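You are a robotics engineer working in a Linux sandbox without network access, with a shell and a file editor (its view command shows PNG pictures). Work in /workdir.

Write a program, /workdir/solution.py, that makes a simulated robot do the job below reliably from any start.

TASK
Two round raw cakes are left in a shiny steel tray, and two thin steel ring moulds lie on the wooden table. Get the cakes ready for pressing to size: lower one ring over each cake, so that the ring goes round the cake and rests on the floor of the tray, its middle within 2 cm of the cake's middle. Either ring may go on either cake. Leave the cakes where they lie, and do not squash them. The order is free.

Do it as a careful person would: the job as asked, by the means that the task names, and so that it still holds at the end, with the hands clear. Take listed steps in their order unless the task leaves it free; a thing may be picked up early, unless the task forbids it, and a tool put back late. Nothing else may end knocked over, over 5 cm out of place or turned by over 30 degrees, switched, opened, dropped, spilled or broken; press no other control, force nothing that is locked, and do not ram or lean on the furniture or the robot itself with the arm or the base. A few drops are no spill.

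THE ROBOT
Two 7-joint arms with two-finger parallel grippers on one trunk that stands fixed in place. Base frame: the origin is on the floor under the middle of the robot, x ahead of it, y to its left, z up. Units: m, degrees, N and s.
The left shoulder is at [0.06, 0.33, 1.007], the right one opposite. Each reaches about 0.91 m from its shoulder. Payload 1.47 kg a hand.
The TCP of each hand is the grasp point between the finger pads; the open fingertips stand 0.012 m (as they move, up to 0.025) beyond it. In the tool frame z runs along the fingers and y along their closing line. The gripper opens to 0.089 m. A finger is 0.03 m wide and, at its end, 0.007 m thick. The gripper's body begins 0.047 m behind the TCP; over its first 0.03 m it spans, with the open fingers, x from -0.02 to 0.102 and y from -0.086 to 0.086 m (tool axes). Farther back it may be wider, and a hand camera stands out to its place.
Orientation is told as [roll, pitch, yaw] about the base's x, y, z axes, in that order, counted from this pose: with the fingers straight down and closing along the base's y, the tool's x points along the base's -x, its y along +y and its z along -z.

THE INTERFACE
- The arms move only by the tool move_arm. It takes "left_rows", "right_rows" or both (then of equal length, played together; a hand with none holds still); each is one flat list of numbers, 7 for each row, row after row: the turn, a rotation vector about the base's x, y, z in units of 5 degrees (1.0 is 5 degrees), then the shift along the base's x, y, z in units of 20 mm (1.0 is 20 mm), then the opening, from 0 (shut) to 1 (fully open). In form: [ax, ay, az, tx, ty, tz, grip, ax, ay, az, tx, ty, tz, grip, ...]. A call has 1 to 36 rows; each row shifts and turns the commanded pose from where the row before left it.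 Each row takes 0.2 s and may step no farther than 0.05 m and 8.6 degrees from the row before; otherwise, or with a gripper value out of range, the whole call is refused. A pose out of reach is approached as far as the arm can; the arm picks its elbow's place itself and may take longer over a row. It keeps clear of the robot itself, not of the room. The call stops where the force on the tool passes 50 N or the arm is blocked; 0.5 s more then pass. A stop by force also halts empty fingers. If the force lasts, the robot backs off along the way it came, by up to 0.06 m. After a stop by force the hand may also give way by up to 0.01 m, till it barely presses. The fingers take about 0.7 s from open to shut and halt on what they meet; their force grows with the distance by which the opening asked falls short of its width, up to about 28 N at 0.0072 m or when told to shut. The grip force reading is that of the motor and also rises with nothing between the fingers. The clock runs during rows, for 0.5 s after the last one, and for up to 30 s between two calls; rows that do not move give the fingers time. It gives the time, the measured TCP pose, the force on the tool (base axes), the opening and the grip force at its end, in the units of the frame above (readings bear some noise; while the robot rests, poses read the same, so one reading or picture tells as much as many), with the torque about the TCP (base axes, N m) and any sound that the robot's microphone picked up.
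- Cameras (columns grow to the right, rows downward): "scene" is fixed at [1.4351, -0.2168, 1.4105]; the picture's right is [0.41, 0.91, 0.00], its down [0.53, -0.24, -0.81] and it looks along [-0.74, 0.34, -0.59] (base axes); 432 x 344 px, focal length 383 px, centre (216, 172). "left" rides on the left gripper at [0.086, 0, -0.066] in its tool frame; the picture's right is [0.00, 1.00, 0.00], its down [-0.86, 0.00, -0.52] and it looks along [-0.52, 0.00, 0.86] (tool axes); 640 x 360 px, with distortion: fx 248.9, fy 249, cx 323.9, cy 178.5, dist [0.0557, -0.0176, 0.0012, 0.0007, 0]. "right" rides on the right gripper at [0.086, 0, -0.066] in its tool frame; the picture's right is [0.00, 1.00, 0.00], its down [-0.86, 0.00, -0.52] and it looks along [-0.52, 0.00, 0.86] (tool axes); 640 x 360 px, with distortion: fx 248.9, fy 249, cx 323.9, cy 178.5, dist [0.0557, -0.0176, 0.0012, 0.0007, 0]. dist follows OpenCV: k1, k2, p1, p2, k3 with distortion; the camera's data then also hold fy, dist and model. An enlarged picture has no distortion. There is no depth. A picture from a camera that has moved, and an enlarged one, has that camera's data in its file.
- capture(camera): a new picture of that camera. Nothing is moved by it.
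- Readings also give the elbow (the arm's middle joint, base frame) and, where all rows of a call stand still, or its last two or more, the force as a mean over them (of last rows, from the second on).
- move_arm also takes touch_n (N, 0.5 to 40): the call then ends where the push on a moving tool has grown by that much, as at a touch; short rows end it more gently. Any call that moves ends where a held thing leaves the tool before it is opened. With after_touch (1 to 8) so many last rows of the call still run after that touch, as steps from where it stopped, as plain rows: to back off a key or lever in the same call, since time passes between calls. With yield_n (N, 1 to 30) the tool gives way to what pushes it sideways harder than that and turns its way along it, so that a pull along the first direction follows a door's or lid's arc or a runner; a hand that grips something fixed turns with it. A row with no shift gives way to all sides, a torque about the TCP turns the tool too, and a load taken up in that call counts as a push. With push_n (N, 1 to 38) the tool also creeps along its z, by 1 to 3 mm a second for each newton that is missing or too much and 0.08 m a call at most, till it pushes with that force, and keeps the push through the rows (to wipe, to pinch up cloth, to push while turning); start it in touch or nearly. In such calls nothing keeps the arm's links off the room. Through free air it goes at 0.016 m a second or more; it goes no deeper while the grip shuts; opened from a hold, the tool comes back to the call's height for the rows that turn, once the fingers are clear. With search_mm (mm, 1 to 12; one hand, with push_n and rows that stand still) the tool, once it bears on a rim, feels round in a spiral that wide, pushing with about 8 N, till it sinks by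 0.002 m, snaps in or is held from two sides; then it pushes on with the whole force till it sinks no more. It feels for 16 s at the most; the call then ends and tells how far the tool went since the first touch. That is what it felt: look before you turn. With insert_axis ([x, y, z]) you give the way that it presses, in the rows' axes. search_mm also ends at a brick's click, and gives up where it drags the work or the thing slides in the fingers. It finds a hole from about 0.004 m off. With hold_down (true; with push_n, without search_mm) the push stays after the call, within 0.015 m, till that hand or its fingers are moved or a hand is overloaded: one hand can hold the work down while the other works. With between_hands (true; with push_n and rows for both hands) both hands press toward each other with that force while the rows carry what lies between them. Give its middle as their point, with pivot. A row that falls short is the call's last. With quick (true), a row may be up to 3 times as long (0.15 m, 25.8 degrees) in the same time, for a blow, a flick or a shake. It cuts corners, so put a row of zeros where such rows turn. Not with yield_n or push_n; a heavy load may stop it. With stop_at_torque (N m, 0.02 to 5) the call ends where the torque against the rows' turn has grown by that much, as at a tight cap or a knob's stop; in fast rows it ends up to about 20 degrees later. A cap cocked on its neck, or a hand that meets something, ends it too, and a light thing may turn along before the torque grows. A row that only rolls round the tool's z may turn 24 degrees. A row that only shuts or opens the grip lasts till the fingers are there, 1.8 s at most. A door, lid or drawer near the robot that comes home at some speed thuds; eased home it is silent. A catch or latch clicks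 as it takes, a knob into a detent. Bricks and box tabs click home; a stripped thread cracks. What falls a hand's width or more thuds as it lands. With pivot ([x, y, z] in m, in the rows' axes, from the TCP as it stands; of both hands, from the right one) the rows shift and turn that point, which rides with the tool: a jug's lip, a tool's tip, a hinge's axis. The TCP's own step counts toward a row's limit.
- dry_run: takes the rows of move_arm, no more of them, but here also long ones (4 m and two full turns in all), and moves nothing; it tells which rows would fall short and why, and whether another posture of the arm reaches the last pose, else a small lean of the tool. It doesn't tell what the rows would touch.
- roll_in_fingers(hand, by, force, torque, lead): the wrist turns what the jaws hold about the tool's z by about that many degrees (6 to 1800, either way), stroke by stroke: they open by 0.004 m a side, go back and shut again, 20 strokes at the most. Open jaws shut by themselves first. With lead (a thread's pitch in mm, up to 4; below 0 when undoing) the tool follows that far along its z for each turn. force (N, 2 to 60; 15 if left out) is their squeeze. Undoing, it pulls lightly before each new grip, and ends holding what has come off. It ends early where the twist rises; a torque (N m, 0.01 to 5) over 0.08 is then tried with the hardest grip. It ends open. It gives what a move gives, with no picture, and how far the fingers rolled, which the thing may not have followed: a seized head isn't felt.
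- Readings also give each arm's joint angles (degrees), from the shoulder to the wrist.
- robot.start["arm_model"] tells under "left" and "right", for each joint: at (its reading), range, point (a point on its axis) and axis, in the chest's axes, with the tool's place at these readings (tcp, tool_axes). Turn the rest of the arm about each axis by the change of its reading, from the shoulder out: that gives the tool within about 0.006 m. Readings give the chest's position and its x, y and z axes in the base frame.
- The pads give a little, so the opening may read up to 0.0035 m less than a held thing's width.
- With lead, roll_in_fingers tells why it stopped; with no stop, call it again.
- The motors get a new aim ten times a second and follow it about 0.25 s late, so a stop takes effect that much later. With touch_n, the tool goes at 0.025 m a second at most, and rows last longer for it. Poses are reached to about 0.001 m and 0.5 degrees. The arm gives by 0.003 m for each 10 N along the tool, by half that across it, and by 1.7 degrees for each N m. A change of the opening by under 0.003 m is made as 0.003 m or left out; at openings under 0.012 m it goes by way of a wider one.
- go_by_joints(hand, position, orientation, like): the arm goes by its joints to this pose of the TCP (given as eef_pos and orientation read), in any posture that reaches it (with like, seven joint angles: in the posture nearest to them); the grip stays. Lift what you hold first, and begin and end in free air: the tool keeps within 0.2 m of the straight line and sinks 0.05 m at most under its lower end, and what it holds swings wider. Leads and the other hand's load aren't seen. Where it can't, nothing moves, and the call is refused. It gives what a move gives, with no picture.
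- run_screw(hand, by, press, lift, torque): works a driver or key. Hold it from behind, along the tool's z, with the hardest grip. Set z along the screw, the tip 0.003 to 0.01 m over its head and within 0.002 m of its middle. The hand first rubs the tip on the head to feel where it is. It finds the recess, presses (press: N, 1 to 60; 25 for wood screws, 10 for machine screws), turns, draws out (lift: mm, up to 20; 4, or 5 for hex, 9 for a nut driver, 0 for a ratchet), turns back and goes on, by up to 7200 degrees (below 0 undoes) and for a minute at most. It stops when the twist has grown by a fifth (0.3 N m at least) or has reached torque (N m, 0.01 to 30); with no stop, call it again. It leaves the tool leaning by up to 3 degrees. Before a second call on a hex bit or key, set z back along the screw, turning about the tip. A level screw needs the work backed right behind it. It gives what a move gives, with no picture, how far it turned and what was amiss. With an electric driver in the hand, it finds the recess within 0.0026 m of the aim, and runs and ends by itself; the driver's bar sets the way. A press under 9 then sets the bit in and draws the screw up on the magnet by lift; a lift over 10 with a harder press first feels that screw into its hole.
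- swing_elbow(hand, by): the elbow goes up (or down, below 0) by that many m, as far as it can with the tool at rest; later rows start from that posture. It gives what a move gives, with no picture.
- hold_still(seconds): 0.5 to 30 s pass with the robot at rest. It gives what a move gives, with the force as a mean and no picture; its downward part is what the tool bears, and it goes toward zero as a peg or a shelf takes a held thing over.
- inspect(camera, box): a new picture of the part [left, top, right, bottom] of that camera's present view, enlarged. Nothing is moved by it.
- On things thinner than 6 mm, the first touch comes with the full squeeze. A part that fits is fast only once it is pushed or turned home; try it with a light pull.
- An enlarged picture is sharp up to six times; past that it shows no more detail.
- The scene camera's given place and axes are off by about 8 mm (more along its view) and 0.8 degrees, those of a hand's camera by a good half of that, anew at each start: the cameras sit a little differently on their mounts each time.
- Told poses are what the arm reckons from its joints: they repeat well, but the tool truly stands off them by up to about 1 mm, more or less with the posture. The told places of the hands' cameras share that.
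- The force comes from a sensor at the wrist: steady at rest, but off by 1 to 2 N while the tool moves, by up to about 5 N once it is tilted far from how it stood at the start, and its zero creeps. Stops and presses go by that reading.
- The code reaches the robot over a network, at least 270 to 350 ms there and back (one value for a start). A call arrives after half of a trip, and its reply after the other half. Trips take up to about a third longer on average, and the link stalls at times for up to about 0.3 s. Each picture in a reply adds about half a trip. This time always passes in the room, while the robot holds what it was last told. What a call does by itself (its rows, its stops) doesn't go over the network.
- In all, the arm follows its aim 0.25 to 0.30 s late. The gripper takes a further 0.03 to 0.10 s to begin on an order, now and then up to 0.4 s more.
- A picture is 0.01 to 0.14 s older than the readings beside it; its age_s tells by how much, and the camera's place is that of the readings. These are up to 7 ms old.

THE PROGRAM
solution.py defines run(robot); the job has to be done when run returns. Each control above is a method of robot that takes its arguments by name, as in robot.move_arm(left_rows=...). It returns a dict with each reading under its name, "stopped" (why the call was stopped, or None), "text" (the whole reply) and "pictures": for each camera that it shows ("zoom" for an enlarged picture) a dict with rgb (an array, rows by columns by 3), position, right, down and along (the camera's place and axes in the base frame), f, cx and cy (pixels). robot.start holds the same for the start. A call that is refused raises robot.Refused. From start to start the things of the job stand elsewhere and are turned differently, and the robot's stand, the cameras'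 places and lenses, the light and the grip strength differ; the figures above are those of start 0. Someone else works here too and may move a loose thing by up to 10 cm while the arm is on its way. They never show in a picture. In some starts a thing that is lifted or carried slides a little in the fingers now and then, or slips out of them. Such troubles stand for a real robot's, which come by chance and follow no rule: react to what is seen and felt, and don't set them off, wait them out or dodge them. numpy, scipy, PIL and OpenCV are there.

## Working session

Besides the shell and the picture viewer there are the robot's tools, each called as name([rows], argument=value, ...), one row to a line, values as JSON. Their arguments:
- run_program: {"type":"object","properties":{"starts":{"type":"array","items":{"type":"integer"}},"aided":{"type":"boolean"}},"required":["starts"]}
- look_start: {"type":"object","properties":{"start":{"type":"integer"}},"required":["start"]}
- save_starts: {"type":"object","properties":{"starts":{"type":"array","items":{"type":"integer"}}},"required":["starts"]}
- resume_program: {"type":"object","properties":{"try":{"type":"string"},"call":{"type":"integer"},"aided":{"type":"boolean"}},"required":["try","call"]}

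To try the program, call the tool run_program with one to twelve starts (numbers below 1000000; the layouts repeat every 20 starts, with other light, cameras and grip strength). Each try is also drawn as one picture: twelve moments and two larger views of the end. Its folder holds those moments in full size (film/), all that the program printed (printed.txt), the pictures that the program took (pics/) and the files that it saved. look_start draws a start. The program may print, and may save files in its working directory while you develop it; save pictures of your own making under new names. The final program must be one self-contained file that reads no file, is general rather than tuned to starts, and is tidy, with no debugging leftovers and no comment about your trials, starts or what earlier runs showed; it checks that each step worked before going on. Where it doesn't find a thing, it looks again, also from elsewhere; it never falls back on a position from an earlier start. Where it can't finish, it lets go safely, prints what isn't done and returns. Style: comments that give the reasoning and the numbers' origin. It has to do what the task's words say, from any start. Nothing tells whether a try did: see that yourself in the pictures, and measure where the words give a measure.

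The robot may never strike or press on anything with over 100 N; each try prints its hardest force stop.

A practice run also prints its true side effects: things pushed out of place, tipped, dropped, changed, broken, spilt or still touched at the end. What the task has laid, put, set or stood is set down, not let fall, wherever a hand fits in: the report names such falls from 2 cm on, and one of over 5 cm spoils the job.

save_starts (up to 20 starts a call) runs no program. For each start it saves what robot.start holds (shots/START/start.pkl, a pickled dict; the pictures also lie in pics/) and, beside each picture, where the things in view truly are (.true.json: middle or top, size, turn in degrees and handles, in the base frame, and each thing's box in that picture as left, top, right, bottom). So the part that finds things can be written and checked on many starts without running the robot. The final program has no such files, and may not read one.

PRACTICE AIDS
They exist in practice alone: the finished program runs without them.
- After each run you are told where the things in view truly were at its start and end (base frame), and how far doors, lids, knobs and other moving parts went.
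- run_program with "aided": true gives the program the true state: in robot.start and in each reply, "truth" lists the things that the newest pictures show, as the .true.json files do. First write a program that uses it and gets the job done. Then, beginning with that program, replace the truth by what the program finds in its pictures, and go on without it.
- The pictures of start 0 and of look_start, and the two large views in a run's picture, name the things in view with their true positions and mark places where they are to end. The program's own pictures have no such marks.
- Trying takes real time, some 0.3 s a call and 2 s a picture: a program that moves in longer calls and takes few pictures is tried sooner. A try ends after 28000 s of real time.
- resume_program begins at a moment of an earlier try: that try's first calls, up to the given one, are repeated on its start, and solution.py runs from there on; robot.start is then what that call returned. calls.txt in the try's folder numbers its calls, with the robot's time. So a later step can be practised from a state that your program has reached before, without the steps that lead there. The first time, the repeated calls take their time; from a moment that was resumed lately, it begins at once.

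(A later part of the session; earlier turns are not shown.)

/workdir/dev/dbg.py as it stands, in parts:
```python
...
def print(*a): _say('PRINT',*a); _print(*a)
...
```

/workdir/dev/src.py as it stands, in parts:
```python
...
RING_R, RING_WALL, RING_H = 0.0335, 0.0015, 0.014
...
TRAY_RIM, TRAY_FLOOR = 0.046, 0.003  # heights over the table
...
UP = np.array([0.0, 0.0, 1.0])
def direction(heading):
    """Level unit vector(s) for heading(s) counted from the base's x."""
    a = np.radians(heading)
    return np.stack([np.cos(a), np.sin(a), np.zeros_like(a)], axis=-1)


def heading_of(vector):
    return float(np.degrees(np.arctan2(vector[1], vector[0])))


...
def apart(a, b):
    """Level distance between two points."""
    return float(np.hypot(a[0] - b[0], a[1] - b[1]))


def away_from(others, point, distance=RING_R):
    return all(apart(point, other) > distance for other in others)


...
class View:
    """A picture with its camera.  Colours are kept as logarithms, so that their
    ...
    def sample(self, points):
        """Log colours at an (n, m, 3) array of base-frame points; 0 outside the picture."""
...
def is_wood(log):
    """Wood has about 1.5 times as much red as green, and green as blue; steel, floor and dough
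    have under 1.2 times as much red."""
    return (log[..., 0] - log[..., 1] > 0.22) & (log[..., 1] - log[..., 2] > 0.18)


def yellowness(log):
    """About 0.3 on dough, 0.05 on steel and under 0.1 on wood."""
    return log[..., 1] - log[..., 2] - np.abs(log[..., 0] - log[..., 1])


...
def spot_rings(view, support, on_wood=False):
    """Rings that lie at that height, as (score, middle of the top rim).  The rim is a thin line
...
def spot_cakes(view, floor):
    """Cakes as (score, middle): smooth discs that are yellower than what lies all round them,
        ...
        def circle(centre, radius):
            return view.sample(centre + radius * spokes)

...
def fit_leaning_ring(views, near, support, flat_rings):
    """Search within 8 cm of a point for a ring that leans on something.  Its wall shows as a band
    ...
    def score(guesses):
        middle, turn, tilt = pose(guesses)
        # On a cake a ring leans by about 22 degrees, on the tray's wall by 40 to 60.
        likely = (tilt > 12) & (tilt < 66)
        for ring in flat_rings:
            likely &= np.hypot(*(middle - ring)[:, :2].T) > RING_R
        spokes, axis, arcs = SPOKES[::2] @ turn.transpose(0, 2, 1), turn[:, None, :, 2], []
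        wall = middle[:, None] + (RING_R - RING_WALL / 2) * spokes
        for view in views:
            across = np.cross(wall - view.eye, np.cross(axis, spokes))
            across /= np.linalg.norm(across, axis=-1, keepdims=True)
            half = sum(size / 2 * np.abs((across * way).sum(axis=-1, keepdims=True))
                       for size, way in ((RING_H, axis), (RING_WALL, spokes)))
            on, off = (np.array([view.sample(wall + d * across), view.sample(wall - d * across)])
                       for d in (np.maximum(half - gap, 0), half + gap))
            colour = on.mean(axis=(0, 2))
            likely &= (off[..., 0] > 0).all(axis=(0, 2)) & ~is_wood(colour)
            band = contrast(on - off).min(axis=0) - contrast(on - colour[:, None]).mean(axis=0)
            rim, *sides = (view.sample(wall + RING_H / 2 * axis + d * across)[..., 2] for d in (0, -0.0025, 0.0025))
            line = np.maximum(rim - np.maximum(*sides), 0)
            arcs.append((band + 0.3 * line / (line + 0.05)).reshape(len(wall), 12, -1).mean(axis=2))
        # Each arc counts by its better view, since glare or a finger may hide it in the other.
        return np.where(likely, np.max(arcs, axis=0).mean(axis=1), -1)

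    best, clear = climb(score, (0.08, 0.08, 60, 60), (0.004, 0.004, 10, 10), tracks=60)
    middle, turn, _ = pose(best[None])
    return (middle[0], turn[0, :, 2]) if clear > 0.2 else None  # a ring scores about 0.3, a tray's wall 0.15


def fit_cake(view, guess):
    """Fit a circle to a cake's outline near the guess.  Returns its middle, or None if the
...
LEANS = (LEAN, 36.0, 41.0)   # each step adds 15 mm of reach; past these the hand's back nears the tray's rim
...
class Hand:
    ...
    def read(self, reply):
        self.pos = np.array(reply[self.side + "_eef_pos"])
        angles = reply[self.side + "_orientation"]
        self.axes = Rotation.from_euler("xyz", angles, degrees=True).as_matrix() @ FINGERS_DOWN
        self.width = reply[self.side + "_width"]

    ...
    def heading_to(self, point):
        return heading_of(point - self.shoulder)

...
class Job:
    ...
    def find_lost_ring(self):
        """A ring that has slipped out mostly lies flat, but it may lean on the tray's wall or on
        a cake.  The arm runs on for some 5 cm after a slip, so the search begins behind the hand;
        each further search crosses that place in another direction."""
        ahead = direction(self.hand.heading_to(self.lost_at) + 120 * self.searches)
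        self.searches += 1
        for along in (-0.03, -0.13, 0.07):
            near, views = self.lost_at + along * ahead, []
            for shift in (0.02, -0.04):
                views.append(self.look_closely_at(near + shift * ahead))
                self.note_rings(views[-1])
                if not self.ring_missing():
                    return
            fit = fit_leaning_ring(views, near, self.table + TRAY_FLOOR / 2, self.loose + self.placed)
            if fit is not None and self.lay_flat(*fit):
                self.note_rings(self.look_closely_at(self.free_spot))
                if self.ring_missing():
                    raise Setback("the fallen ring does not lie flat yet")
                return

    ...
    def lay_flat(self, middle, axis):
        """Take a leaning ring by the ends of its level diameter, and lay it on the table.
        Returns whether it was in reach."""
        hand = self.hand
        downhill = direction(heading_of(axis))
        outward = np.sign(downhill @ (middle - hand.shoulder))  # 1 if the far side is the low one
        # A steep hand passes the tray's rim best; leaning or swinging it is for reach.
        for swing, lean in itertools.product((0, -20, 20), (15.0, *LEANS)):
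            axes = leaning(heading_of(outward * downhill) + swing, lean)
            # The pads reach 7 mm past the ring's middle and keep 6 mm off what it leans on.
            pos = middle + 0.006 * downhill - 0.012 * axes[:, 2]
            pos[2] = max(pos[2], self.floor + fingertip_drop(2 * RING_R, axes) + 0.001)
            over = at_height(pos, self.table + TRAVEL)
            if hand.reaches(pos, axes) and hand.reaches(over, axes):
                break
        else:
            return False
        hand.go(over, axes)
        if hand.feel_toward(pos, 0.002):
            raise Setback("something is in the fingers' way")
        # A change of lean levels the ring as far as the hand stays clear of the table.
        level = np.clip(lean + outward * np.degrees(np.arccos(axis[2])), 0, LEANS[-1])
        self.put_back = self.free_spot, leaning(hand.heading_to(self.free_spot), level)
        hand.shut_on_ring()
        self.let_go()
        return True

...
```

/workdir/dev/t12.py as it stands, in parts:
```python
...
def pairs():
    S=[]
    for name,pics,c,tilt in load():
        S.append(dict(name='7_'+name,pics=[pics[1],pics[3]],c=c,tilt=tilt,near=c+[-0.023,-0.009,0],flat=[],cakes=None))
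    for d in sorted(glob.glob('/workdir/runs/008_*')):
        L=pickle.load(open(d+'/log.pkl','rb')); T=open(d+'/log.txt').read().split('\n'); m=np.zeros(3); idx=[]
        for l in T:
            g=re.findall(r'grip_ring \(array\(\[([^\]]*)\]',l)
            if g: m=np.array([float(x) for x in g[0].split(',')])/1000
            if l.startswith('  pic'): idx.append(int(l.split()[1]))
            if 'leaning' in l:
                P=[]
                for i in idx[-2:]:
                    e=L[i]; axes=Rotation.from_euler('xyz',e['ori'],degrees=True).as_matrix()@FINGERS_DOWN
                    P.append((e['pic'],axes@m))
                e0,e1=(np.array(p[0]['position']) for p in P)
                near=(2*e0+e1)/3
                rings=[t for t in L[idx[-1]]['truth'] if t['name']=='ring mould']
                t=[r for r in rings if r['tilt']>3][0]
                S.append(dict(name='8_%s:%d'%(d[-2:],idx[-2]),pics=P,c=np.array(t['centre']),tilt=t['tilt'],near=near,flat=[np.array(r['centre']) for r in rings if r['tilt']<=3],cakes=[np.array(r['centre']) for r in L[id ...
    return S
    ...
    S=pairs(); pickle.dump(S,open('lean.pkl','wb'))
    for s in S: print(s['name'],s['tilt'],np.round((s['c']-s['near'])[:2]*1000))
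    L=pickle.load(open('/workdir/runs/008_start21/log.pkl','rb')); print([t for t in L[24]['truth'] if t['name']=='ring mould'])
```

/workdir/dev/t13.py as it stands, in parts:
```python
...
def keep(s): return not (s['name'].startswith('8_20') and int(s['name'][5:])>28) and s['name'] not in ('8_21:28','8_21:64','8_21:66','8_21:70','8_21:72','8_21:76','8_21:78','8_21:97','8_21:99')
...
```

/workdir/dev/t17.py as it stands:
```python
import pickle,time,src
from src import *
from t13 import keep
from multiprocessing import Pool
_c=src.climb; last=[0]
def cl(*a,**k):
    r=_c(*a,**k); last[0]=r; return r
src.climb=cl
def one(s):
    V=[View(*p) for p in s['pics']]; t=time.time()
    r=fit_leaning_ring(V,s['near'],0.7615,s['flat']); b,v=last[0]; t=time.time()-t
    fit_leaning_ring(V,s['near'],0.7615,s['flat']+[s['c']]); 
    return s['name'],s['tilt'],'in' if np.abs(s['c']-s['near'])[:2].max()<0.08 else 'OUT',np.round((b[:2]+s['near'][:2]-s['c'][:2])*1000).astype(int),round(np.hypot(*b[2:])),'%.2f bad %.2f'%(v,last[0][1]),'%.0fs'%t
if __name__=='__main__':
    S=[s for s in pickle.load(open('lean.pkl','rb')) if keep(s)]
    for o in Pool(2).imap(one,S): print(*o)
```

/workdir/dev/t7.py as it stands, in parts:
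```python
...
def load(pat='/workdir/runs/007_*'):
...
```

View /workdir/dev/o.png

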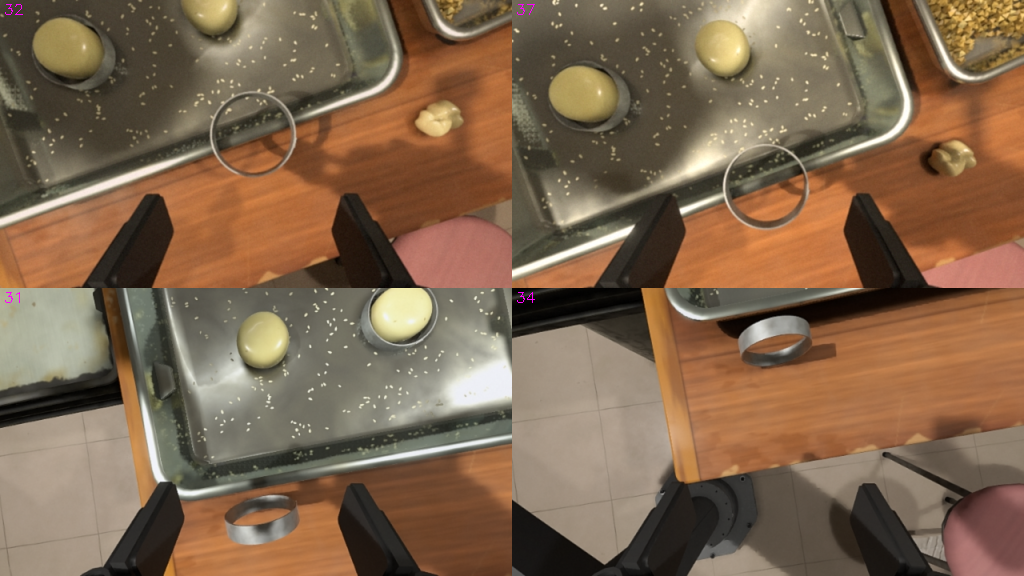

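```bash
cd /workdir/dev && python - <<'E'
s=open('t12.py').read()
s=s.replace("sorted(glob.glob('/workdir/runs/008_*'))","sorted(glob.glob('/workdir/runs/008_*'))+['/workdir/runs/016_start36','/workdir/runs/016_start20']").replace("t=[r for r in rings if r['tilt']>3][0]","t=max(rings,key=lambda r:r['centre'][2])").replace("if r['tilt']<=3]","if r['centre'][2]<0.775]").replace("'8_%s:%d'%(d[-2:],idx[-2])","'%s_%s:%d'%(d[-9],d[-2:],idx[-2])")
s=s[:s.index("    for s in S: print")]
open('t12.py','w').write(s)
s=open('src.py').read()
def rep(a,b):
    global s
    assert s.count(a)==1,(s.count(a),a)
    s=s.replace(a,b)
rep('''        # On a cake a ring leans by about 22 degrees, on the tray's wall by 40 to 60.
        likely = (tilt > 12) & (tilt < 66)
''','''        # On a cake a ring leans by about 22 degrees, on the tray's wall by 40 to 60; it may also stand upright.
        likely = (tilt > 12) & (tilt < 66) | (np.abs(tilt - 88) < 5)
''')
rep("(0.08, 0.08, 60, 60)","(0.08, 0.08, 90, 90)")
open('src.py','w').write(s)
s=open('t17.py').read()
rep("if keep(s)]","if keep(s) and (s['name'][0]!='7' or s['tilt']>54) and s['name'] not in ('8_21:24','8_21:80','8_21:93','8_21:101','8_27:14','8_23:14','8_21:74','8_21:95','8_21:60')]")
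rep("'%.2f bad %.2f'%(v,last[0][1])","'%.2f bad %.2f %d'%(v,last[0][1],np.hypot(*last[0][0][2:])),[round(float(x),1) for v in V for x,_ in spot_rings(v,0.806)]")
rep("    fit_leaning_ring(V,s['near'],0.7615,s['flat']+[s['c']]); ","    if np.abs(s['c']-s['near'])[:2].max()<0.08 and s['tilt']>3: fit_leaning_ring(V,s['near'],0.7615,s['flat']+[s['c']]); ")
open('t17.py','w').write(s)
E
python t12.py; OMP_NUM_THREADS=1 python t17.py
```

```text
Still running in the background as job /tmp/bash_jobs.1000/3a86b7edc537 (pid 4336).
```

```bash
cat /tmp/bash_jobs.1000/3a86b7edc537/stdout /tmp/bash_jobs.1000/3a86b7edc537/stderr | sed 's/  */ /g'
```

```text
7_21:14 55 in [ 0 -1] 54 0.47 bad 0.14 57 [] 21s
7_23:23 59 in [-2 1] 59 0.39 bad 0.15 62 [] 20s
7_25:14 60 in [ 1 -2] 61 0.33 bad 0.18 60 [] 22s
8_20:14 17 in [0 1] 15 0.25 bad 0.14 59 [] 22s
8_20:28 25 in [0 0] 25 0.28 bad 0.24 83 [] 22s
8_21:40 22 in [-1 -1] 25 0.27 bad 0.16 63 [] 22s
8_21:42 22 OUT [-39 -99] 92 0.23 bad 0.23 91 [] 21s
8_21:44 22 OUT [-27 89] 90 0.09 bad 0.09 90 [] 21s
8_21:52 22 in [ 0 -2] 25 0.23 bad 0.18 64 [] 22s
8_21:62 23 OUT [137 -65] 84 0.33 bad 0.33 84 [] 22s
8_21:68 23 in [ 0 -1] 20 0.23 bad 0.12 60 [] 21s
8_22:18 43 in [-1 1] 42 0.28 bad 0.28 84 [] 22s
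8_25:14 55 in [ 1 -1] 57 0.33 bad 0.32 83 [] 22s
8_25:41 25 in [ 3 -1] 27 0.35 bad 0.23 83 [] 22s
6_36:14 21 in [0 0] 22 0.39 bad 0.20 61 [] 22s
6_36:31 90 in [35 26] 83 0.25 bad 0.25 83 [] 22s
6_36:33 90 in [ 1 -1] 91 0.14 bad 0.04 62 [] 21s
6_36:35 90 OUT [ 51 115] 65 0.13 bad 0.13 65 [] 22s
6_36:43 90 OUT [64 -8] 65 0.19 bad 0.19 65 [] 22s
6_36:45 90 OUT [121 -38] 66 0.14 bad 0.14 65 [] 22s
6_36:47 90 in [42 5] 83 0.34 bad 0.34 83 [] 22s
6_36:55 90 in [ 54 127] 85 0.21 bad 0.21 84 [] 22s
6_36:57 90 OUT [ 60 162] 88 0.40 bad 0.40 88 [] 21s
6_36:59 90 in [67 1] 83 0.34 bad 0.34 83 [] 21s
6_20:14 23 in [0 1] 25 0.24 bad 0.13 57 [] 21s
6_20:32 0 in [-13 30] 83 0.21 bad 0.21 83 [2.0, 1.2] 21s
6_20:34 0 OUT [-190 -125] 55 0.12 bad 0.12 55 [] 21s
6_20:36 0 in [17 4] 84 0.33 bad 0.33 84 [1.0, 2.0] 21s
6_20:38 0 in [-5 24] 93 0.28 bad 0.28 92 [2.0, 1.5] 21s
6_20:40 0 OUT [131 -44] 87 0.32 bad 0.32 86 [1.0] 21s
6_20:42 0 in [-74 78] 85 0.32 bad 0.32 84 [2.2, 2.2] 21s
6_20:50 0 in [-43 61] 92 0.31 bad 0.31 91 [1.7, 1.6] 21s
6_20:52 0 OUT [-55 113] 62 0.09 bad 0.09 61 [0.9] 22s
6_20:54 0 in [13 -5] 83 0.20 bad 0.20 83 [1.6, 2.0] 22s
6_20:62 0 in [-12 30] 83 0.22 bad 0.22 83 [2.0, 1.2] 21s
6_20:64 0 OUT [-193 -124] 54 0.09 bad 0.09 54 [] 22s
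6_20:66 0 in [17 4] 84 0.30 bad 0.30 84 [0.9, 1.9] 22s
6_20:68 0 in [-47 67] 89 0.29 bad 0.29 89 [1.8, 1.5] 22s
6_20:70 0 OUT [ 58 -37] 87 0.31 bad 0.31 86 [1.1] 22s
6_20:72 0 in [-75 78] 85 0.27 bad 0.27 84 [2.2, 2.2] 22s
```

```bash
cd /workdir/dev && python - <<'E'
s=open('src.py').read()
def rep(a,b):
    global s
    assert s.count(a)==1,(s.count(a),a)
    s=s.replace(a,b)
rep('''            rim, *sides = (''','''            # Steel with wood to both sides is the surest sign, and all that tells an upright ring from a tray's rim.
            on_wood = is_wood(off).all(axis=0) & ~is_wood(on).any(axis=0) & (yellowness(colour) < 0.2)[:, None]
            band = np.maximum(np.where(tilt[:, None] < 66, band, -0.3), np.where(on_wood, 0.6, -1))
            rim, *sides = (''')
open('src.py','w').write(s)
s=open('t17.py').read()
rep("if keep(s) and (s['name'][0]!='7' or s['tilt']>54) and s['name'] not in ('8_21:24','8_21:80','8_21:93','8_21:101','8_27:14','8_23:14','8_21:74','8_21:95','8_21:60')]","if s['name'] in ('7_21:14','7_25:14','8_21:62','8_25:14','6_36:31','6_36:33','6_36:43','6_36:47','6_36:55','6_36:57','6_36:59','6_20:34','6_20:36','6_20:40','6_20:42','6_20:50')]")
rep("and s['tilt']>3:","and s['tilt']>100:")
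open('t17.py','w').write(s)
E
OMP_NUM_THREADS=1 python t17.py | sed 's/  */ /g'
```

```text
7_21:14 55 in [ 0 -1] 53 0.57 bad 0.57 53 [] 21s
7_25:14 60 in [ 1 -2] 61 0.51 bad 0.51 60 [] 21s
8_21:62 23 OUT [ 190 -162] 51 0.24 bad 0.24 51 [] 22s
8_25:14 55 in [ 1 -1] 57 0.49 bad 0.49 56 [] 22s
6_36:31 90 in [2 0] 92 0.34 bad 0.34 91 [] 21s
6_36:33 90 in [ 2 -1] 89 0.29 bad 0.29 89 [] 21s
6_36:43 90 OUT [64 -8] 65 0.19 bad 0.19 65 [] 21s
6_36:47 90 in [ 2 -1] 90 0.35 bad 0.35 90 [] 21s
6_36:55 90 in [ 17 125] 66 0.17 bad 0.17 65 [] 20s
6_36:57 90 OUT [ 77 179] 65 0.09 bad 0.09 65 [] 20s
6_36:59 90 in [1 1] 90 0.30 bad 0.30 90 [] 21s
6_20:34 0 OUT [-190 -125] 55 0.12 bad 0.12 55 [] 21s
6_20:36 0 in [-17 28] 65 0.21 bad 0.21 64 [1.0, 2.0] 21s
6_20:40 0 OUT [191 -77] 65 0.20 bad 0.20 65 [1.0] 22s
6_20:42 0 in [ 6 -9] 44 0.18 bad 0.18 43 [2.2, 2.2] 21s
6_20:50 0 in [ 13 104] 62 0.10 bad 0.10 61 [1.7, 1.6] 22s
```

```bash
cd /workdir/dev && python - <<'E'
s=open('src.py').read()
def rep(a,b):
    global s
    assert s.count(a)==1,(s.count(a),a)
    s=s.replace(a,b)
rep("if clear > 0.2 else None  # a ring scores about 0.3, a tray's wall 0.15","if clear > 0.22 else None  # a ring scores 0.23 to 0.6, a tray's wall 0.15")
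rep('''            fit = fit_leaning_ring(views, near, self.table + TRAY_FLOOR / 2, self.loose + self.placed)
''','''            on_rim = [spot for view in views for spot in spot_rings(view, self.table + TRAY_RIM)]
            if on_rim:
                fit = max(on_rim, key=lambda spot: spot[0])[1] - RING_H / 2 * UP, UP
            else:
                fit = fit_leaning_ring(views, near, self.table + TRAY_FLOOR / 2, self.loose + self.placed)
''')
rep('''        """A ring that has slipped out mostly lies flat, but it may lean on the tray's wall or on
        a cake.  The arm runs on for some 5 cm after a slip, so the search begins behind the hand;
        each further search crosses that place in another direction."""''','''        """A ring that has slipped out mostly lies flat, but it may lean on the tray's wall or on a cake,
        or be balanced on the tray's rim.  The arm runs on for some 5 cm after a slip, so the search
        begins behind the hand; each further search crosses that place in another direction."""''')
rep('''        downhill = direction(heading_of(axis))
''','''        tilt = np.arccos(axis[2])
        downhill = direction(heading_of(axis) if tilt > 0 else hand.heading_to(middle))
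        support = max(self.floor, middle[2] - RING_R * np.sin(tilt) - RING_H / 2 * np.cos(tilt))
''')
rep("pos[2] = max(pos[2], self.floor + fingertip_drop","pos[2] = max(pos[2], support + fingertip_drop")
rep("np.degrees(np.arccos(axis[2])), 0, LEANS[-1])","np.degrees(tilt), 0, LEANS[-1])")
open('src.py','w').write(s)
E
cd .. && cat dev/src.py dev/dbg.py dev/exp2.py > solution.py
```

```text
(no output)
```

run_program(starts=[20,36], aided=true)

```text
start 20: the program ran to its end; ended at 321 s after 154 calls; force stops 0; side effects: none; picture: runs/017_start20/film.png
truly, at the start (base frame, m): ring mould middle [0.501, -0.021, 0.767], turned 77.0 degrees; tray bottom top [0.841, 0.217, 0.763], turned -44.0 degrees; ring mould middle [0.594, -0.123, 0.767], turned -51.0 degrees; raw cake middle [0.671, 0.159, 0.777]; raw cake middle [0.771, 0.059, 0.775]; dough lump middle [0.772, -0.195, 0.771]
truly, at the end (base frame, m): ring mould middle [0.67, 0.16, 0.77], turned 65.0 degrees; tray bottom top [0.841, 0.217, 0.763], turned -44.0 degrees; ring mould middle [0.772, 0.062, 0.77], turned -105.0 degrees; raw cake middle [0.671, 0.159, 0.777]; raw cake middle [0.771, 0.059, 0.775]; steel tray middle [0.841, 0.217, 0.783], turned -44.0 degrees; dough lump middle [0.772, -0.195, 0.771]
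Setback: the ring is no longer where it lay.
Setback: the ring has been moved.
Setback: TEST DROP beyond False 0.011.
Setback: TEST DROP rim False 0.134.
Both rings lie round their cakes, 1 and 2 mm off the middle.

start 36: the program ran to its end; ended at 425 s after 199 calls; force stops 0; side effects: none; picture: runs/017_start36/film.png
truly, at the start (base frame, m): ring mould middle [0.457, -0.048, 0.767], turned -65.0 degrees; tray bottom top [0.841, 0.147, 0.763], turned -44.0 degrees; ring mould middle [0.628, -0.178, 0.767], turned -115.0 degrees; raw cake middle [0.671, 0.088, 0.777]; raw cake middle [0.771, -0.011, 0.775]; dough lump middle [0.772, -0.265, 0.771]
truly, at the end (base frame, m): ring mould middle [0.671, 0.089, 0.77], turned -55.0 degrees; tray bottom top [0.841, 0.147, 0.763], turned -44.0 degrees; ring mould middle [0.771, -0.01, 0.77], turned -123.0 degrees; raw cake middle [0.671, 0.088, 0.777]; raw cake middle [0.771, -0.011, 0.775]; steel tray middle [0.841, 0.147, 0.783], turned -44.0 degrees; dough lump middle [0.772, -0.265, 0.771]
Setback: TEST DROP beyond False 0.012.
Setback: TEST DROP rim True 0.140.
Setback: the ring has shifted in the fingers.
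Setback: the ring has shifted in the fingers.
Setback: the ring is not to be seen in the fingers.
Setback: the ring slipped out of the fingers.
Both rings lie round their cakes, 1 and 0 mm off the middle.
```

```bash
cd /workdir && grep -h "leaning" runs/017_*/log.txt | sed 's/array//g; s/  */ /g'| cut -c1-140; python dev/summ.py runs/017_start36; grep -n -B12 -A8 "not to be seen in" runs/017_start36/log.txt | sed 's/array//g; s/  */ /g; s/q \[.*\]//' | cut -c1-170
```

```text
 leaning (([0.6575, 0.1571, 0.7824]), 25, -156) [([0.657, 0.156, 0.783], 23), ([0.594, -0.123, 0.767], 0)]
 leaning (([ 0.7572, -0.0197, 0.7808]), 22, -156) [([0.457, -0.048, 0.767], 0), ([0.757, -0.02, 0.782], 21)]
 leaning (([0.5391, 0.0014, 0.795 ]), 64, -135) [([0.539, 0.002, 0.793], 63), ([0.771, -0.01, 0.77], 0)]
017_start36 cal[4.6,-1.2,3.1] err[0.6,0.5,0.6] | GRIP h12/-1 <<Setback: TEST DROP beyond False 0.012. @79.1>> | GRIP h10/-1 h12/-2 h12/-1 h11/-1 | GRIP h11/-3 <<Setback: TEST DROP rim True 0.140. @211.3>> | GRIP h18/-1 <<Setback: the ring has shifted in the fingers. @289.6>> | GRIP h14/2 <<Setback: the ring has shifted in the fingers. @326.8>> | GRIP <<Setback: the ring is not to be seen in the fingers. @362.9>> <<Setback: the ring slipped out of the fingers. @364.6>> | GRIP h11/-0 h12/-0 h12/-0 h12/-1 h12/-5 | maxerr {'ring': [1.3, 1.8, 1.3], 'held': [1.2, 1.6, 0.8], 'cake': [1.6, 1.6, 1.8]}
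201- measure_ring (([ 0.465 , -0.0405, 0.7752]), (([1. , 0.5, 1.2]), 0))
202-t 352.8 send<feel_toward [0.4653, -0.0395, 0.8077] [-0.2, 30.9, -144.9] F [0.2, -0.1, 0.2] w 0.0887  
203- pic 48 look<measure_ring
204- measure_ring (([ 0.4652, -0.0398, 0.7749]), (([1.2, 1.2, 0.9]), 0))
205-t 357.7 send<feel_toward [0.4654, -0.04, 0.7784] [-0.1, 30.8, -144.9] F [0.4, -0.5, 0.9] w 0.0887  stopped in row 17 (right hand): the force on the tool changed by as
206- pic 49 look<measure_ring
207- measure_ring (([ 0.4651, -0.0396, 0.7746]), (([1.1, 1.4, 0.6]), 0))
208-t 359.4 send<go [0.4646, -0.0391, 0.7852] [-0.2, 30.9, -144.9] F [0.4, -0.3, -0.1] w 0.0887  
209-t 361.5 send<set_opening [0.4647, -0.0391, 0.785] [-0.2, 30.9, -144.9] F [0.4, -0.3, -0.1] w 0.0666  
210- grip_ring (([ 4.8, -1.2, 2.9]), np.float64(0.7604))
211-t 362.9 send<rise_to [0.4647, -0.0392, 0.8432] [-0.2, 30.8, -144.9] F [0.2, -0.1, 0.1] w 0.0639  
212- pic 50 look<lift_ring
213:PRINT Setback: the ring is not to be seen in the fingers.
214-t 364.6 send<feel_toward [0.4645, -0.0394, 0.8419] [-0.2, 31.3, -144.9] F [0.3, -0.2, 0.0] w 0.0592  stopped in row 1 (right hand): the held thing left the tool; the 
215-PRINT Setback: the ring slipped out of the fingers.
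216-t 366.4 send<set_opening [0.4645, -0.0392, 0.8421] [-0.2, 31.4, -144.9] F [0.2, -0.2, 0.1] w 0.0887  
217-t 367.6 send<rise_to [0.4649, -0.0396, 0.8601] [-0.2, 31.3, -144.9] F [0.2, -0.2, 0.0] w 0.0887  
218-t 368.7 send<go [0.3895, 0.42, 1.1166] [0.1, 0.0, 0.0] F [-0.1, -0.3, 0.3] w 0.0887  
219-t 372.0 send<rise_to [0.4647, -0.0393, 1.0995] [-0.3, 31.3, -144.9] F [0.3, -0.2, -0.1] w 0.0887  
220-t 373.5 unfold<take_over [0.4659, -0.0998, 1.0993] [-0.1, 31.2, -150.2] F [0.2, 0.1, 0.3] w 0.0887  
221-t 375.6 send<go [0.423, -0.0685, 0.8799] [0.3, 30.8, -144.6] F [0.5, -0.2, 0.0] w 0.0887  
```

```bash
cd /workdir && grep -c "lay_flat\|feel_toward" runs/017_start20/log.txt; python - <<'E'
import pickle,numpy as np,glob,json
L=pickle.load(open('runs/017_start20/log.pkl','rb'))
print(sorted({(tuple(t['centre']),t['tilt']) for e in L for t in e['truth'] if t['name']=='ring mould' and e['tag'].endswith('from_over') and t['centre'][2]>0.775}))
for i in range(20):
    f=sorted(glob.glob(f'shots/{i}/**/*.true.json',recursive=True)); T=[]
    for p in f:
        j=json.load(open(p)); T+= j if isinstance(j,list) else j.get('things',j.get('truth',[]))
    print(i,sorted({(t['name'][:4],*np.round(t['centre'][:2],2).tolist()) for t in T if t['name'] in('ring mould','raw cake')}))
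E
```

```text
15
[((0.657, 0.156, 0.783), 23), ((0.671, -0.03, 0.813), 0)]
0 [('raw ', 0.67, 0.16), ('raw ', 0.77, 0.06), ('ring', 0.5, -0.02), ('ring', 0.59, -0.12)]
1 [('raw ', 0.71, 0.05), ('raw ', 0.81, -0.05), ('ring', 0.47, -0.03), ('ring', 0.6, -0.18)]
2 [('raw ', 0.67, 0.09), ('raw ', 0.77, -0.01), ('ring', 0.52, -0.1), ('ring', 0.64, -0.16)]
3 [('raw ', 0.64, 0.05), ('raw ', 0.74, -0.05), ('ring', 0.4, -0.01), ('ring', 0.47, -0.12)]
4 [('raw ', 0.67, 0.09), ('raw ', 0.77, -0.01), ('ring', 0.49, -0.09), ('ring', 0.61, -0.2)]
5 [('raw ', 0.67, 0.02), ('raw ', 0.77, -0.08), ('ring', 0.42, -0.08), ('ring', 0.56, -0.2)]
6 [('raw ', 0.67, 0.09), ('raw ', 0.77, -0.01), ('ring', 0.48, -0.01), ('ring', 0.61, -0.14)]
7 [('raw ', 0.6, 0.09), ('raw ', 0.7, -0.01), ('ring', 0.35, 0.02), ('ring', 0.52, -0.12)]
8 [('raw ', 0.67, 0.16), ('raw ', 0.77, 0.06), ('ring', 0.54, -0.04), ('ring', 0.64, -0.13)]
9 [('raw ', 0.67, 0.09), ('raw ', 0.77, -0.01), ('ring', 0.49, -0.05), ('ring', 0.6, -0.12)]
10 [('raw ', 0.67, 0.09), ('raw ', 0.77, -0.01), ('ring', 0.47, -0.03), ('ring', 0.6, -0.16)]
11 [('raw ', 0.64, 0.05), ('raw ', 0.74, -0.05), ('ring', 0.4, -0.06), ('ring', 0.55, -0.16)]
12 [('raw ', 0.67, 0.09), ('raw ', 0.77, -0.01), ('ring', 0.47, -0.03), ('ring', 0.57, -0.16)]
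13 [('raw ', 0.67, 0.09), ('raw ', 0.77, -0.01), ('ring', 0.46, -0.06), ('ring', 0.62, -0.15)]
14 [('raw ', 0.67, 0.16), ('raw ', 0.77, 0.06), ('ring', 0.47, 0.06), ('ring', 0.57, -0.1)]
15 [('raw ', 0.64, 0.12), ('raw ', 0.74, 0.02), ('ring', 0.38, 0.02), ('ring', 0.52, -0.11)]
16 [('raw ', 0.67, 0.09), ('raw ', 0.77, -0.01), ('ring', 0.46, -0.05), ('ring', 0.63, -0.18)]
17 [('raw ', 0.64, 0.05), ('raw ', 0.74, -0.05), ('ring', 0.4, -0.0), ('ring', 0.5, -0.16)]
18 [('raw ', 0.67, 0.09), ('raw ', 0.77, -0.01), ('ring', 0.5, -0.04), ('ring', 0.59, -0.13)]
19 [('raw ', 0.64, 0.05), ('raw ', 0.74, -0.05), ('ring', 0.42, -0.02), ('ring', 0.52, -0.12)]
```

```bash
cd /workdir && cat > dev/exp3.py <<'E'

# ---- EXPERIMENT: force the left hand or a greater lean
_ca=Job.clear_axes
def _forced(job,hand,target,lean,walls):
    far=max(c[0] for c in job.cakes); y=max(c[1] for c in job.cakes)
    if y>0.11:
        if hand.side=='right' and target[0]>far-0.02: return None
    elif lean<(41 if far>0.76 else 36): return None
    return _ca(job,hand,target,lean,walls)
Job.clear_axes=_forced
E
cat dev/src.py dev/dbg.py dev/exp3.py > solution.py
```

```text
(no output)
```

run_program(starts=[34,35,41,47], aided=true)

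```text
start 34: the program ran to its end; ended at 170 s after 83 calls; force stops 0; side effects: none; picture: runs/018_start34/film.png
truly, at the start (base frame, m): ring mould middle [0.467, 0.059, 0.767], turned 72.0 degrees; tray bottom top [0.841, 0.217, 0.763], turned -44.0 degrees; ring mould middle [0.571, -0.103, 0.767], turned 153.0 degrees; raw cake middle [0.671, 0.159, 0.777]; raw cake middle [0.771, 0.059, 0.775]
truly, at the end (base frame, m): ring mould middle [0.67, 0.16, 0.77], turned 59.0 degrees; tray bottom top [0.841, 0.217, 0.763], turned -44.0 degrees; ring mould middle [0.772, 0.061, 0.77], turned 132.0 degrees; raw cake middle [0.671, 0.159, 0.777]; raw cake middle [0.771, 0.059, 0.775]; steel tray middle [0.841, 0.217, 0.783], turned -44.0 degrees
Both rings lie round their cakes, 1 and 2 mm off the middle.

start 35: the program ran to its end; ended at 180 s after 83 calls; force stops 0; side effects: none; picture: runs/018_start35/film.png
truly, at the start (base frame, m): ring mould middle [0.379, 0.023, 0.767], turned -135.0 degrees; tray bottom top [0.805, 0.182, 0.763], turned -44.0 degrees; ring mould middle [0.521, -0.109, 0.767], turned -97.0 degrees; raw cake middle [0.636, 0.124, 0.777]; raw cake middle [0.736, 0.024, 0.775]; dough lump middle [0.737, -0.23, 0.771]
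truly, at the end (base frame, m): ring mould middle [0.635, 0.125, 0.77], turned -93.0 degrees; tray bottom top [0.805, 0.182, 0.763], turned -44.0 degrees; ring mould middle [0.737, 0.026, 0.77], turned -52.0 degrees; raw cake middle [0.636, 0.124, 0.777]; raw cake middle [0.736, 0.024, 0.775]; steel tray middle [0.805, 0.182, 0.783], turned -44.0 degrees
Both rings lie round their cakes, 1 and 1 mm off the middle.

start 41: the program ran to its end; ended at 163 s after 83 calls; force stops 0; side effects: none; picture: runs/018_start41/film.png
truly, at the start (base frame, m): ring mould middle [0.466, -0.033, 0.767], turned 107.0 degrees; tray bottom top [0.876, 0.111, 0.763], turned -44.0 degrees; ring mould middle [0.597, -0.179, 0.767], turned -98.0 degrees; raw cake middle [0.707, 0.053, 0.777]; raw cake middle [0.806, -0.047, 0.775]
truly, at the end (base frame, m): ring mould middle [0.708, 0.054, 0.77], turned -114.0 degrees; tray bottom top [0.876, 0.111, 0.763], turned -44.0 degrees; ring mould middle [0.807, -0.045, 0.77], turned 83.0 degrees; raw cake middle [0.707, 0.053, 0.777]; raw cake middle [0.806, -0.047, 0.775]; steel tray middle [0.876, 0.111, 0.783], turned -44.0 degrees; dough lump middle [0.808, -0.301, 0.771]
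Setback: the ring is no longer where it lay.
Setback: the ring has been moved.
Both rings lie round their cakes, 1 and 1 mm off the middle.

start 47: the program ran to its end; ended at 145 s after 70 calls; force stops 0; side effects: none; picture: runs/018_start47/film.png
truly, at the start (base frame, m): ring mould middle [0.348, 0.016, 0.767], turned 109.0 degrees; tray bottom top [0.77, 0.147, 0.763], turned -44.0 degrees; ring mould middle [0.52, -0.116, 0.767], turned 60.0 degrees; raw cake middle [0.601, 0.088, 0.777]; raw cake middle [0.7, -0.011, 0.775]; dough lump middle [0.702, -0.265, 0.771]; steel tray middle [0.77, 0.147, 0.783], turned -44.0 degrees
truly, at the end (base frame, m): ring mould middle [0.601, 0.088, 0.77], turned 37.0 degrees; tray bottom top [0.77, 0.147, 0.763], turned -44.0 degrees; ring mould middle [0.702, -0.009, 0.77], turned 46.0 degrees; raw cake middle [0.601, 0.088, 0.777]; raw cake middle [0.7, -0.011, 0.775]; steel tray middle [0.77, 0.147, 0.783], turned -44.0 degrees; dough lump middle [0.702, -0.265, 0.771]
Both rings lie round their cakes, 0 and 1 mm off the middle.
```

```bash
cd /workdir && python dev/summ.py runs/018_*; grep "^t " runs/018_start34/log.txt | sed -n '24,44p' | sed 's/F \[[^]]*\]//; s/  */ /g' | cut -c1-120
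```

```text
018_start34 cal[5.6,-2.1,-2.5] err[0.1,0.2,-0.1] | GRIP h11/-0 h12/-1 h11/-1 h11/-1 h12/-3 cal[0.6,-4.,6.2] err[0.7,0.2,1.1] | GRIP h11/-1 h12/-0 h12/-2 h11/-2 | maxerr {'ring': [5.6, 3.3, 6.7], 'held': [0.9, 0.9, 1.2], 'cake': [1.4, 2.6, 1.7]}
018_start35 cal[0.4,3.9,0.9] err[1.,-0.3,0.2] | GRIP h10/0 h10/0 h10/-0 h11/-1 h11/-2 cal[-6.2,3.8,0.6] err[-1.1,-0.1,0.1] | GRIP h11/0 h11/0 h10/1 h11/-1 | maxerr {'ring': [5.6, 4.8, 5.0], 'held': [2.5, 1.9, 1.5], 'cake': [2.2, 1.4, 1.0]}
018_start41 cal[2.1,-4.4,-8.5] err[0.2,-0.5,-0.3] <<Setback: the ring is no longer where it lay. @57.8>> <<Setback: the ring has been moved. @70.3>> | GRIP h12/0 h11/0 h12/-0 h12/-1 | GRIP h11/-1 h11/0 h11/0 h11/2 | maxerr {'ring': [0.6, 0.6, 1.0], 'held': [0.6, 0.5, 1.0], 'cake': [1.6, 2.6, 1.5]}
018_start47 cal[-2.6,2.4,6.7] err[-0.,0.3,0.3] | GRIP h11/-1 h12/-1 h12/-1 h12/-0 | GRIP h12/0 h12/0 h12/0 h12/0 h12/0 | maxerr {'ring': [0.5, 0.3, 1.1], 'held': [1.1, 0.9, 0.5], 'cake': [1.3, 1.2, 1.3]}
t 83.9 send<set_opening [0.6689, 0.1584, 0.7886] [0.0, 31.0, -149.3] w 0.0888 q [ 16 65 38 67 -64 34 43] 
t 85.7 send<rise_to [0.6688, 0.1591, 0.8599] [0.0, 31.0, -149.3] w 0.0888 q [ 15 59 41 68 -59 39 39] 
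t 86.9 send<go [0.638, 0.1347, 0.8784] [0.3, 31.2, -141.3] w 0.0888 q [ 6 51 46 83 -58 34 33] 
t 89.6 send<rise_to [0.6392, 0.1344, 0.9568] [0.2, 31.1, -141.4] w 0.0888 q [ 3 47 52 79 -52 43 28] 
t 94.4 send<go [0.3899, -0.4203, 1.1169] [0.2, 31.1, -141.4] w 0.0888 q [-125 77 137 132 -38 82 -16] 
t 100.0 unfold<take_over [0.4712, -0.053, 1.0998] [-0.1, 30.9, 136.8] w 0.0888 q [-48 34 108 111 -48 55 31] 
t 101.6 send<go [0.509, -0.0539, 0.9584] [-0.1, 31.1, 139.5] w 0.0888 q [-34 34 82 118 -61 36 41] 
t 105.0 send<go [0.5659, -0.1029, 0.86] [-0.1, 31.1, 139.5] w 0.0888 q [-10 48 59 103 -75 33 47] 
t 109.0 send<go [0.5667, -0.1024, 0.8668] [0.1, 30.9, 169.8] w 0.0888 q [ 3 42 51 98 -75 47 81] 
t 113.0 send<go [0.547, -0.1257, 0.8606] [-22.9, 29.1, 127.6] w 0.0888 q [ 6 42 51 101 -84 47 56] 
t 117.1 send<go [0.5661, -0.1028, 0.8666] [0.5, 31.2, 110.0] w 0.0888 q [-18 60 69 100 -60 36 -1] 
t 121.2 send<go [0.585, -0.0812, 0.8615] [23.0, 29.0, 151.1] w 0.0888 q [-21 58 65 103 -56 26 29] 
t 125.7 send<go [0.5664, -0.1033, 0.8664] [0.1, 31.0, 139.5] w 0.0888 q [ -6 44 54 103 -68 29 44] 
t 131.1 send<feel_toward [0.5712, -0.1035, 0.8071] [0.1, 31.0, 139.5] w 0.0888 q [ -2 50 47 101 -77 25 50] 
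t 136.2 send<feel_toward [0.5713, -0.1028, 0.7787] [0.0, 31.0, 139.5] w 0.0888 q [ 0 52 43 100 -81 23 54] stopped in row
t 138.5 send<go [0.5723, -0.1033, 0.7855] [0.1, 31.0, 139.5] w 0.0888 q [ 0 52 44 100 -79 24 53] 
t 140.5 send<set_opening [0.5724, -0.1032, 0.7853] [0.1, 31.0, 139.5] w 0.0673 q [ 0 52 44 100 -79 24 53] 
t 141.9 send<rise_to [0.5717, -0.1031, 0.8435] [0.1, 30.9, 139.5] w 0.0673 q [ -4 46 50 102 -70 27 46] 
t 145.9 send<go [0.7343, 0.1191, 0.8452] [-0.3, 31.1, 119.1] w 0.0673 q [-33 68 67 85 -51 42 -26] 
t 149.0 send<go [0.7716, 0.0598, 0.824] [-0.1, 31.1, 119.1] w 0.0673 q [-18 74 64 66 -50 45 -28] 
t 157.5 send<feel_toward [0.772, 0.0605, 0.7892] [0.0, 31.1, 119.2] w 0.0673 q [-17 77 61 66 -50 42 -28] stopped in row 
```

View /workdir/runs/018_start34/film.png

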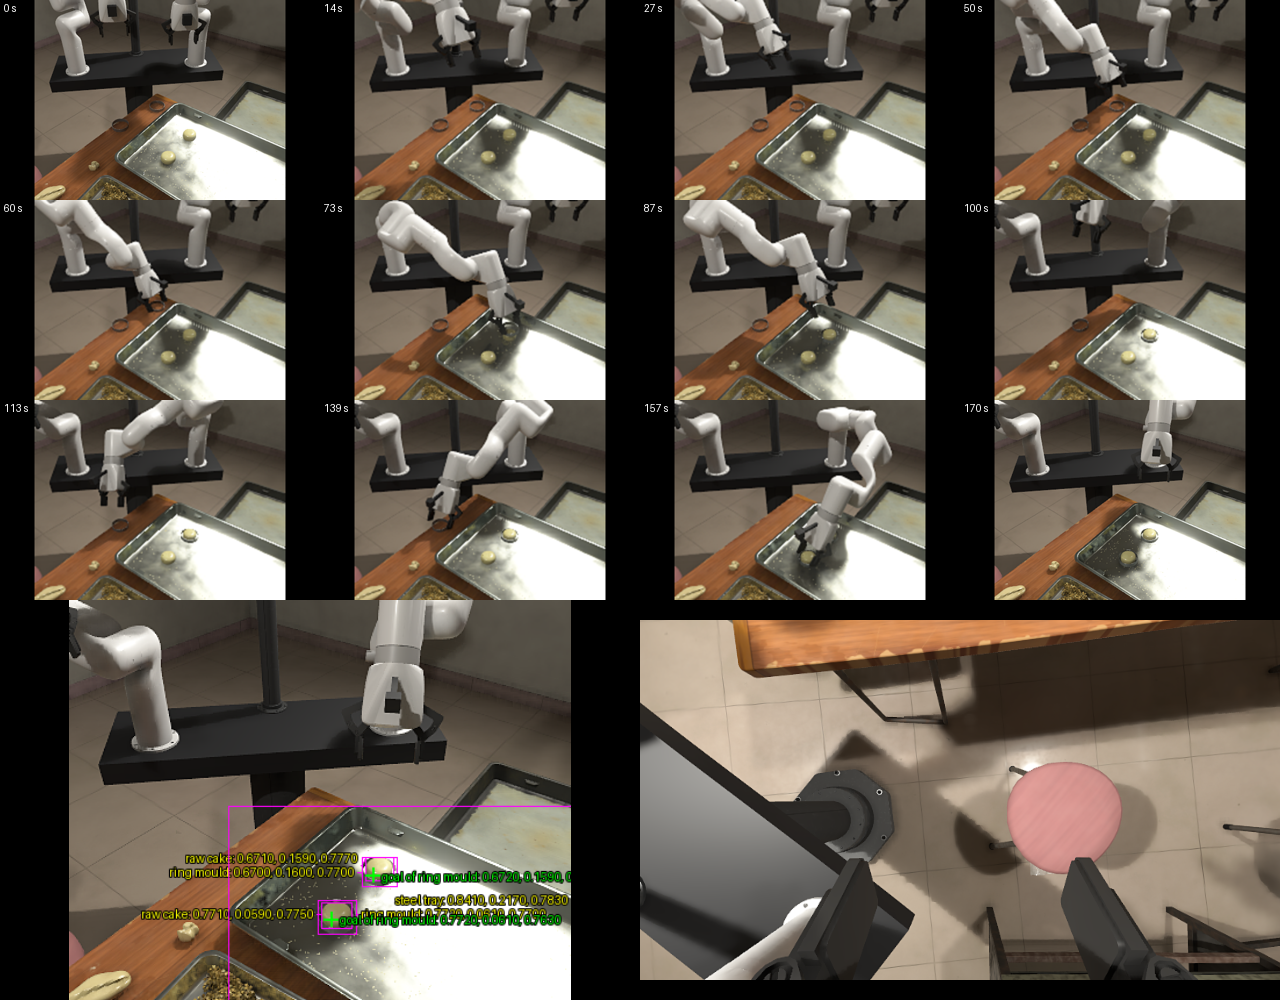

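```bash
cd /workdir/dev && cat > t18.py <<'E'
import pickle,glob,re
from src import *
from multiprocessing import Pool
def one(d):
    try: L=pickle.load(open(d+'/log.pkl','rb'))
    except Exception: return d,0,0,[],[]
    n=0;nf=0;fp=[];miss=[]; seen=[]
    for i,e in enumerate(L):
        if 'from_over' not in e['tag'] or e['pos'][2]>0.9: continue
        if any(np.linalg.norm(e['pos']-p)<0.02 for p in seen): continue
        seen.append(e['pos'])
        v=View(e['pic'],np.zeros(3)); C=[np.array(t['centre']) for t in e['truth'] if t['name']=='raw cake']
        got=[]
        for s,p in spot_cakes(v,0.763):
            f=fit_cake(v,p); n+=1
            if away_from(C,p,0.03):
                nf+=1
                if f is not None: fp.append((i,np.round(f,3).tolist(),round(float(s),2)))
            elif f is not None: got.append(f)
        for c in C:
            if apart(c,v.eye)<0.03 and away_from(got,c,0.02): miss.append(i)
    return d[-11:],n,nf,fp,miss
if __name__=='__main__':
    R=Pool(2).map(one,sorted(glob.glob('/workdir/runs/00[5-9]_*')+glob.glob('/workdir/runs/01[6-8]_*')))
    print('spots',sum(r[1] for r in R),'false spots',sum(r[2] for r in R))
    for r in R:
        if r[3] or r[4]: print(r[0],r[3],r[4])
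E
OMP_NUM_THREADS=1 python t18.py
```

```text
spots 1746 false spots 1389
/006_start9 [] [3]
009_start23 [(18, [0.518, 0.086, 0.776], 0.09)] []
016_start20 [(42, [0.518, 0.181, 0.776], 0.12)] []
016_start28 [(29, [0.619, 0.093, 0.776], 0.06)] []
```

```bash
cd /workdir/dev && cat > t19.py <<'E'
import pickle
from src import *
ims=[]
for d,i,p in (('009_start23',18,[0.518,0.086,0.776]),('016_start20',42,[0.518,0.181,0.776]),('016_start28',29,[0.619,0.093,0.776]),('006_start9',3,None)):
    e=pickle.load(open('../runs/'+d+'/log.pkl','rb'))[i]; v=View(e['pic'],np.zeros(3))
    if p is None: p=min((t['centre'] for t in e['truth'] if t['name']=='raw cake'),key=lambda c:apart(c,v.eye)); print(p,[(round(float(s),2),np.round(q,3),fit_cake(v,q)) for s,q in spot_cakes(v,0.763) if apart(q,p)<0.03],fit_cake(v,np.array(p)))
    st=np.arange(-0.07,0.07,0.0005); x,y=np.meshgrid(p[0]+st,p[1]-st)
    im=np.clip(np.exp(v.sample(np.dstack([x,y,np.full_like(x,0.776)])))-12,0,255).astype(np.uint8)[:,:,::-1].copy()
    cv2.circle(im,(140,140),53,(255,0,255),1); ims.append(im); print(np.round(v.eye,2))
cv2.imwrite('o.png',np.hstack(ims))
E
python t19.py
```

```text
[ 0.58 -0.06  0.98]
[0.6  0.02 0.98]
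[0.62 0.09 0.98]
[0.771, -0.011, 0.775] [(0.17, array([ 0.774, -0.01 ,  0.776]), None)] [ 0.77388 -0.0095   0.775  ]
[ 0.77 -0.01  0.96]
```

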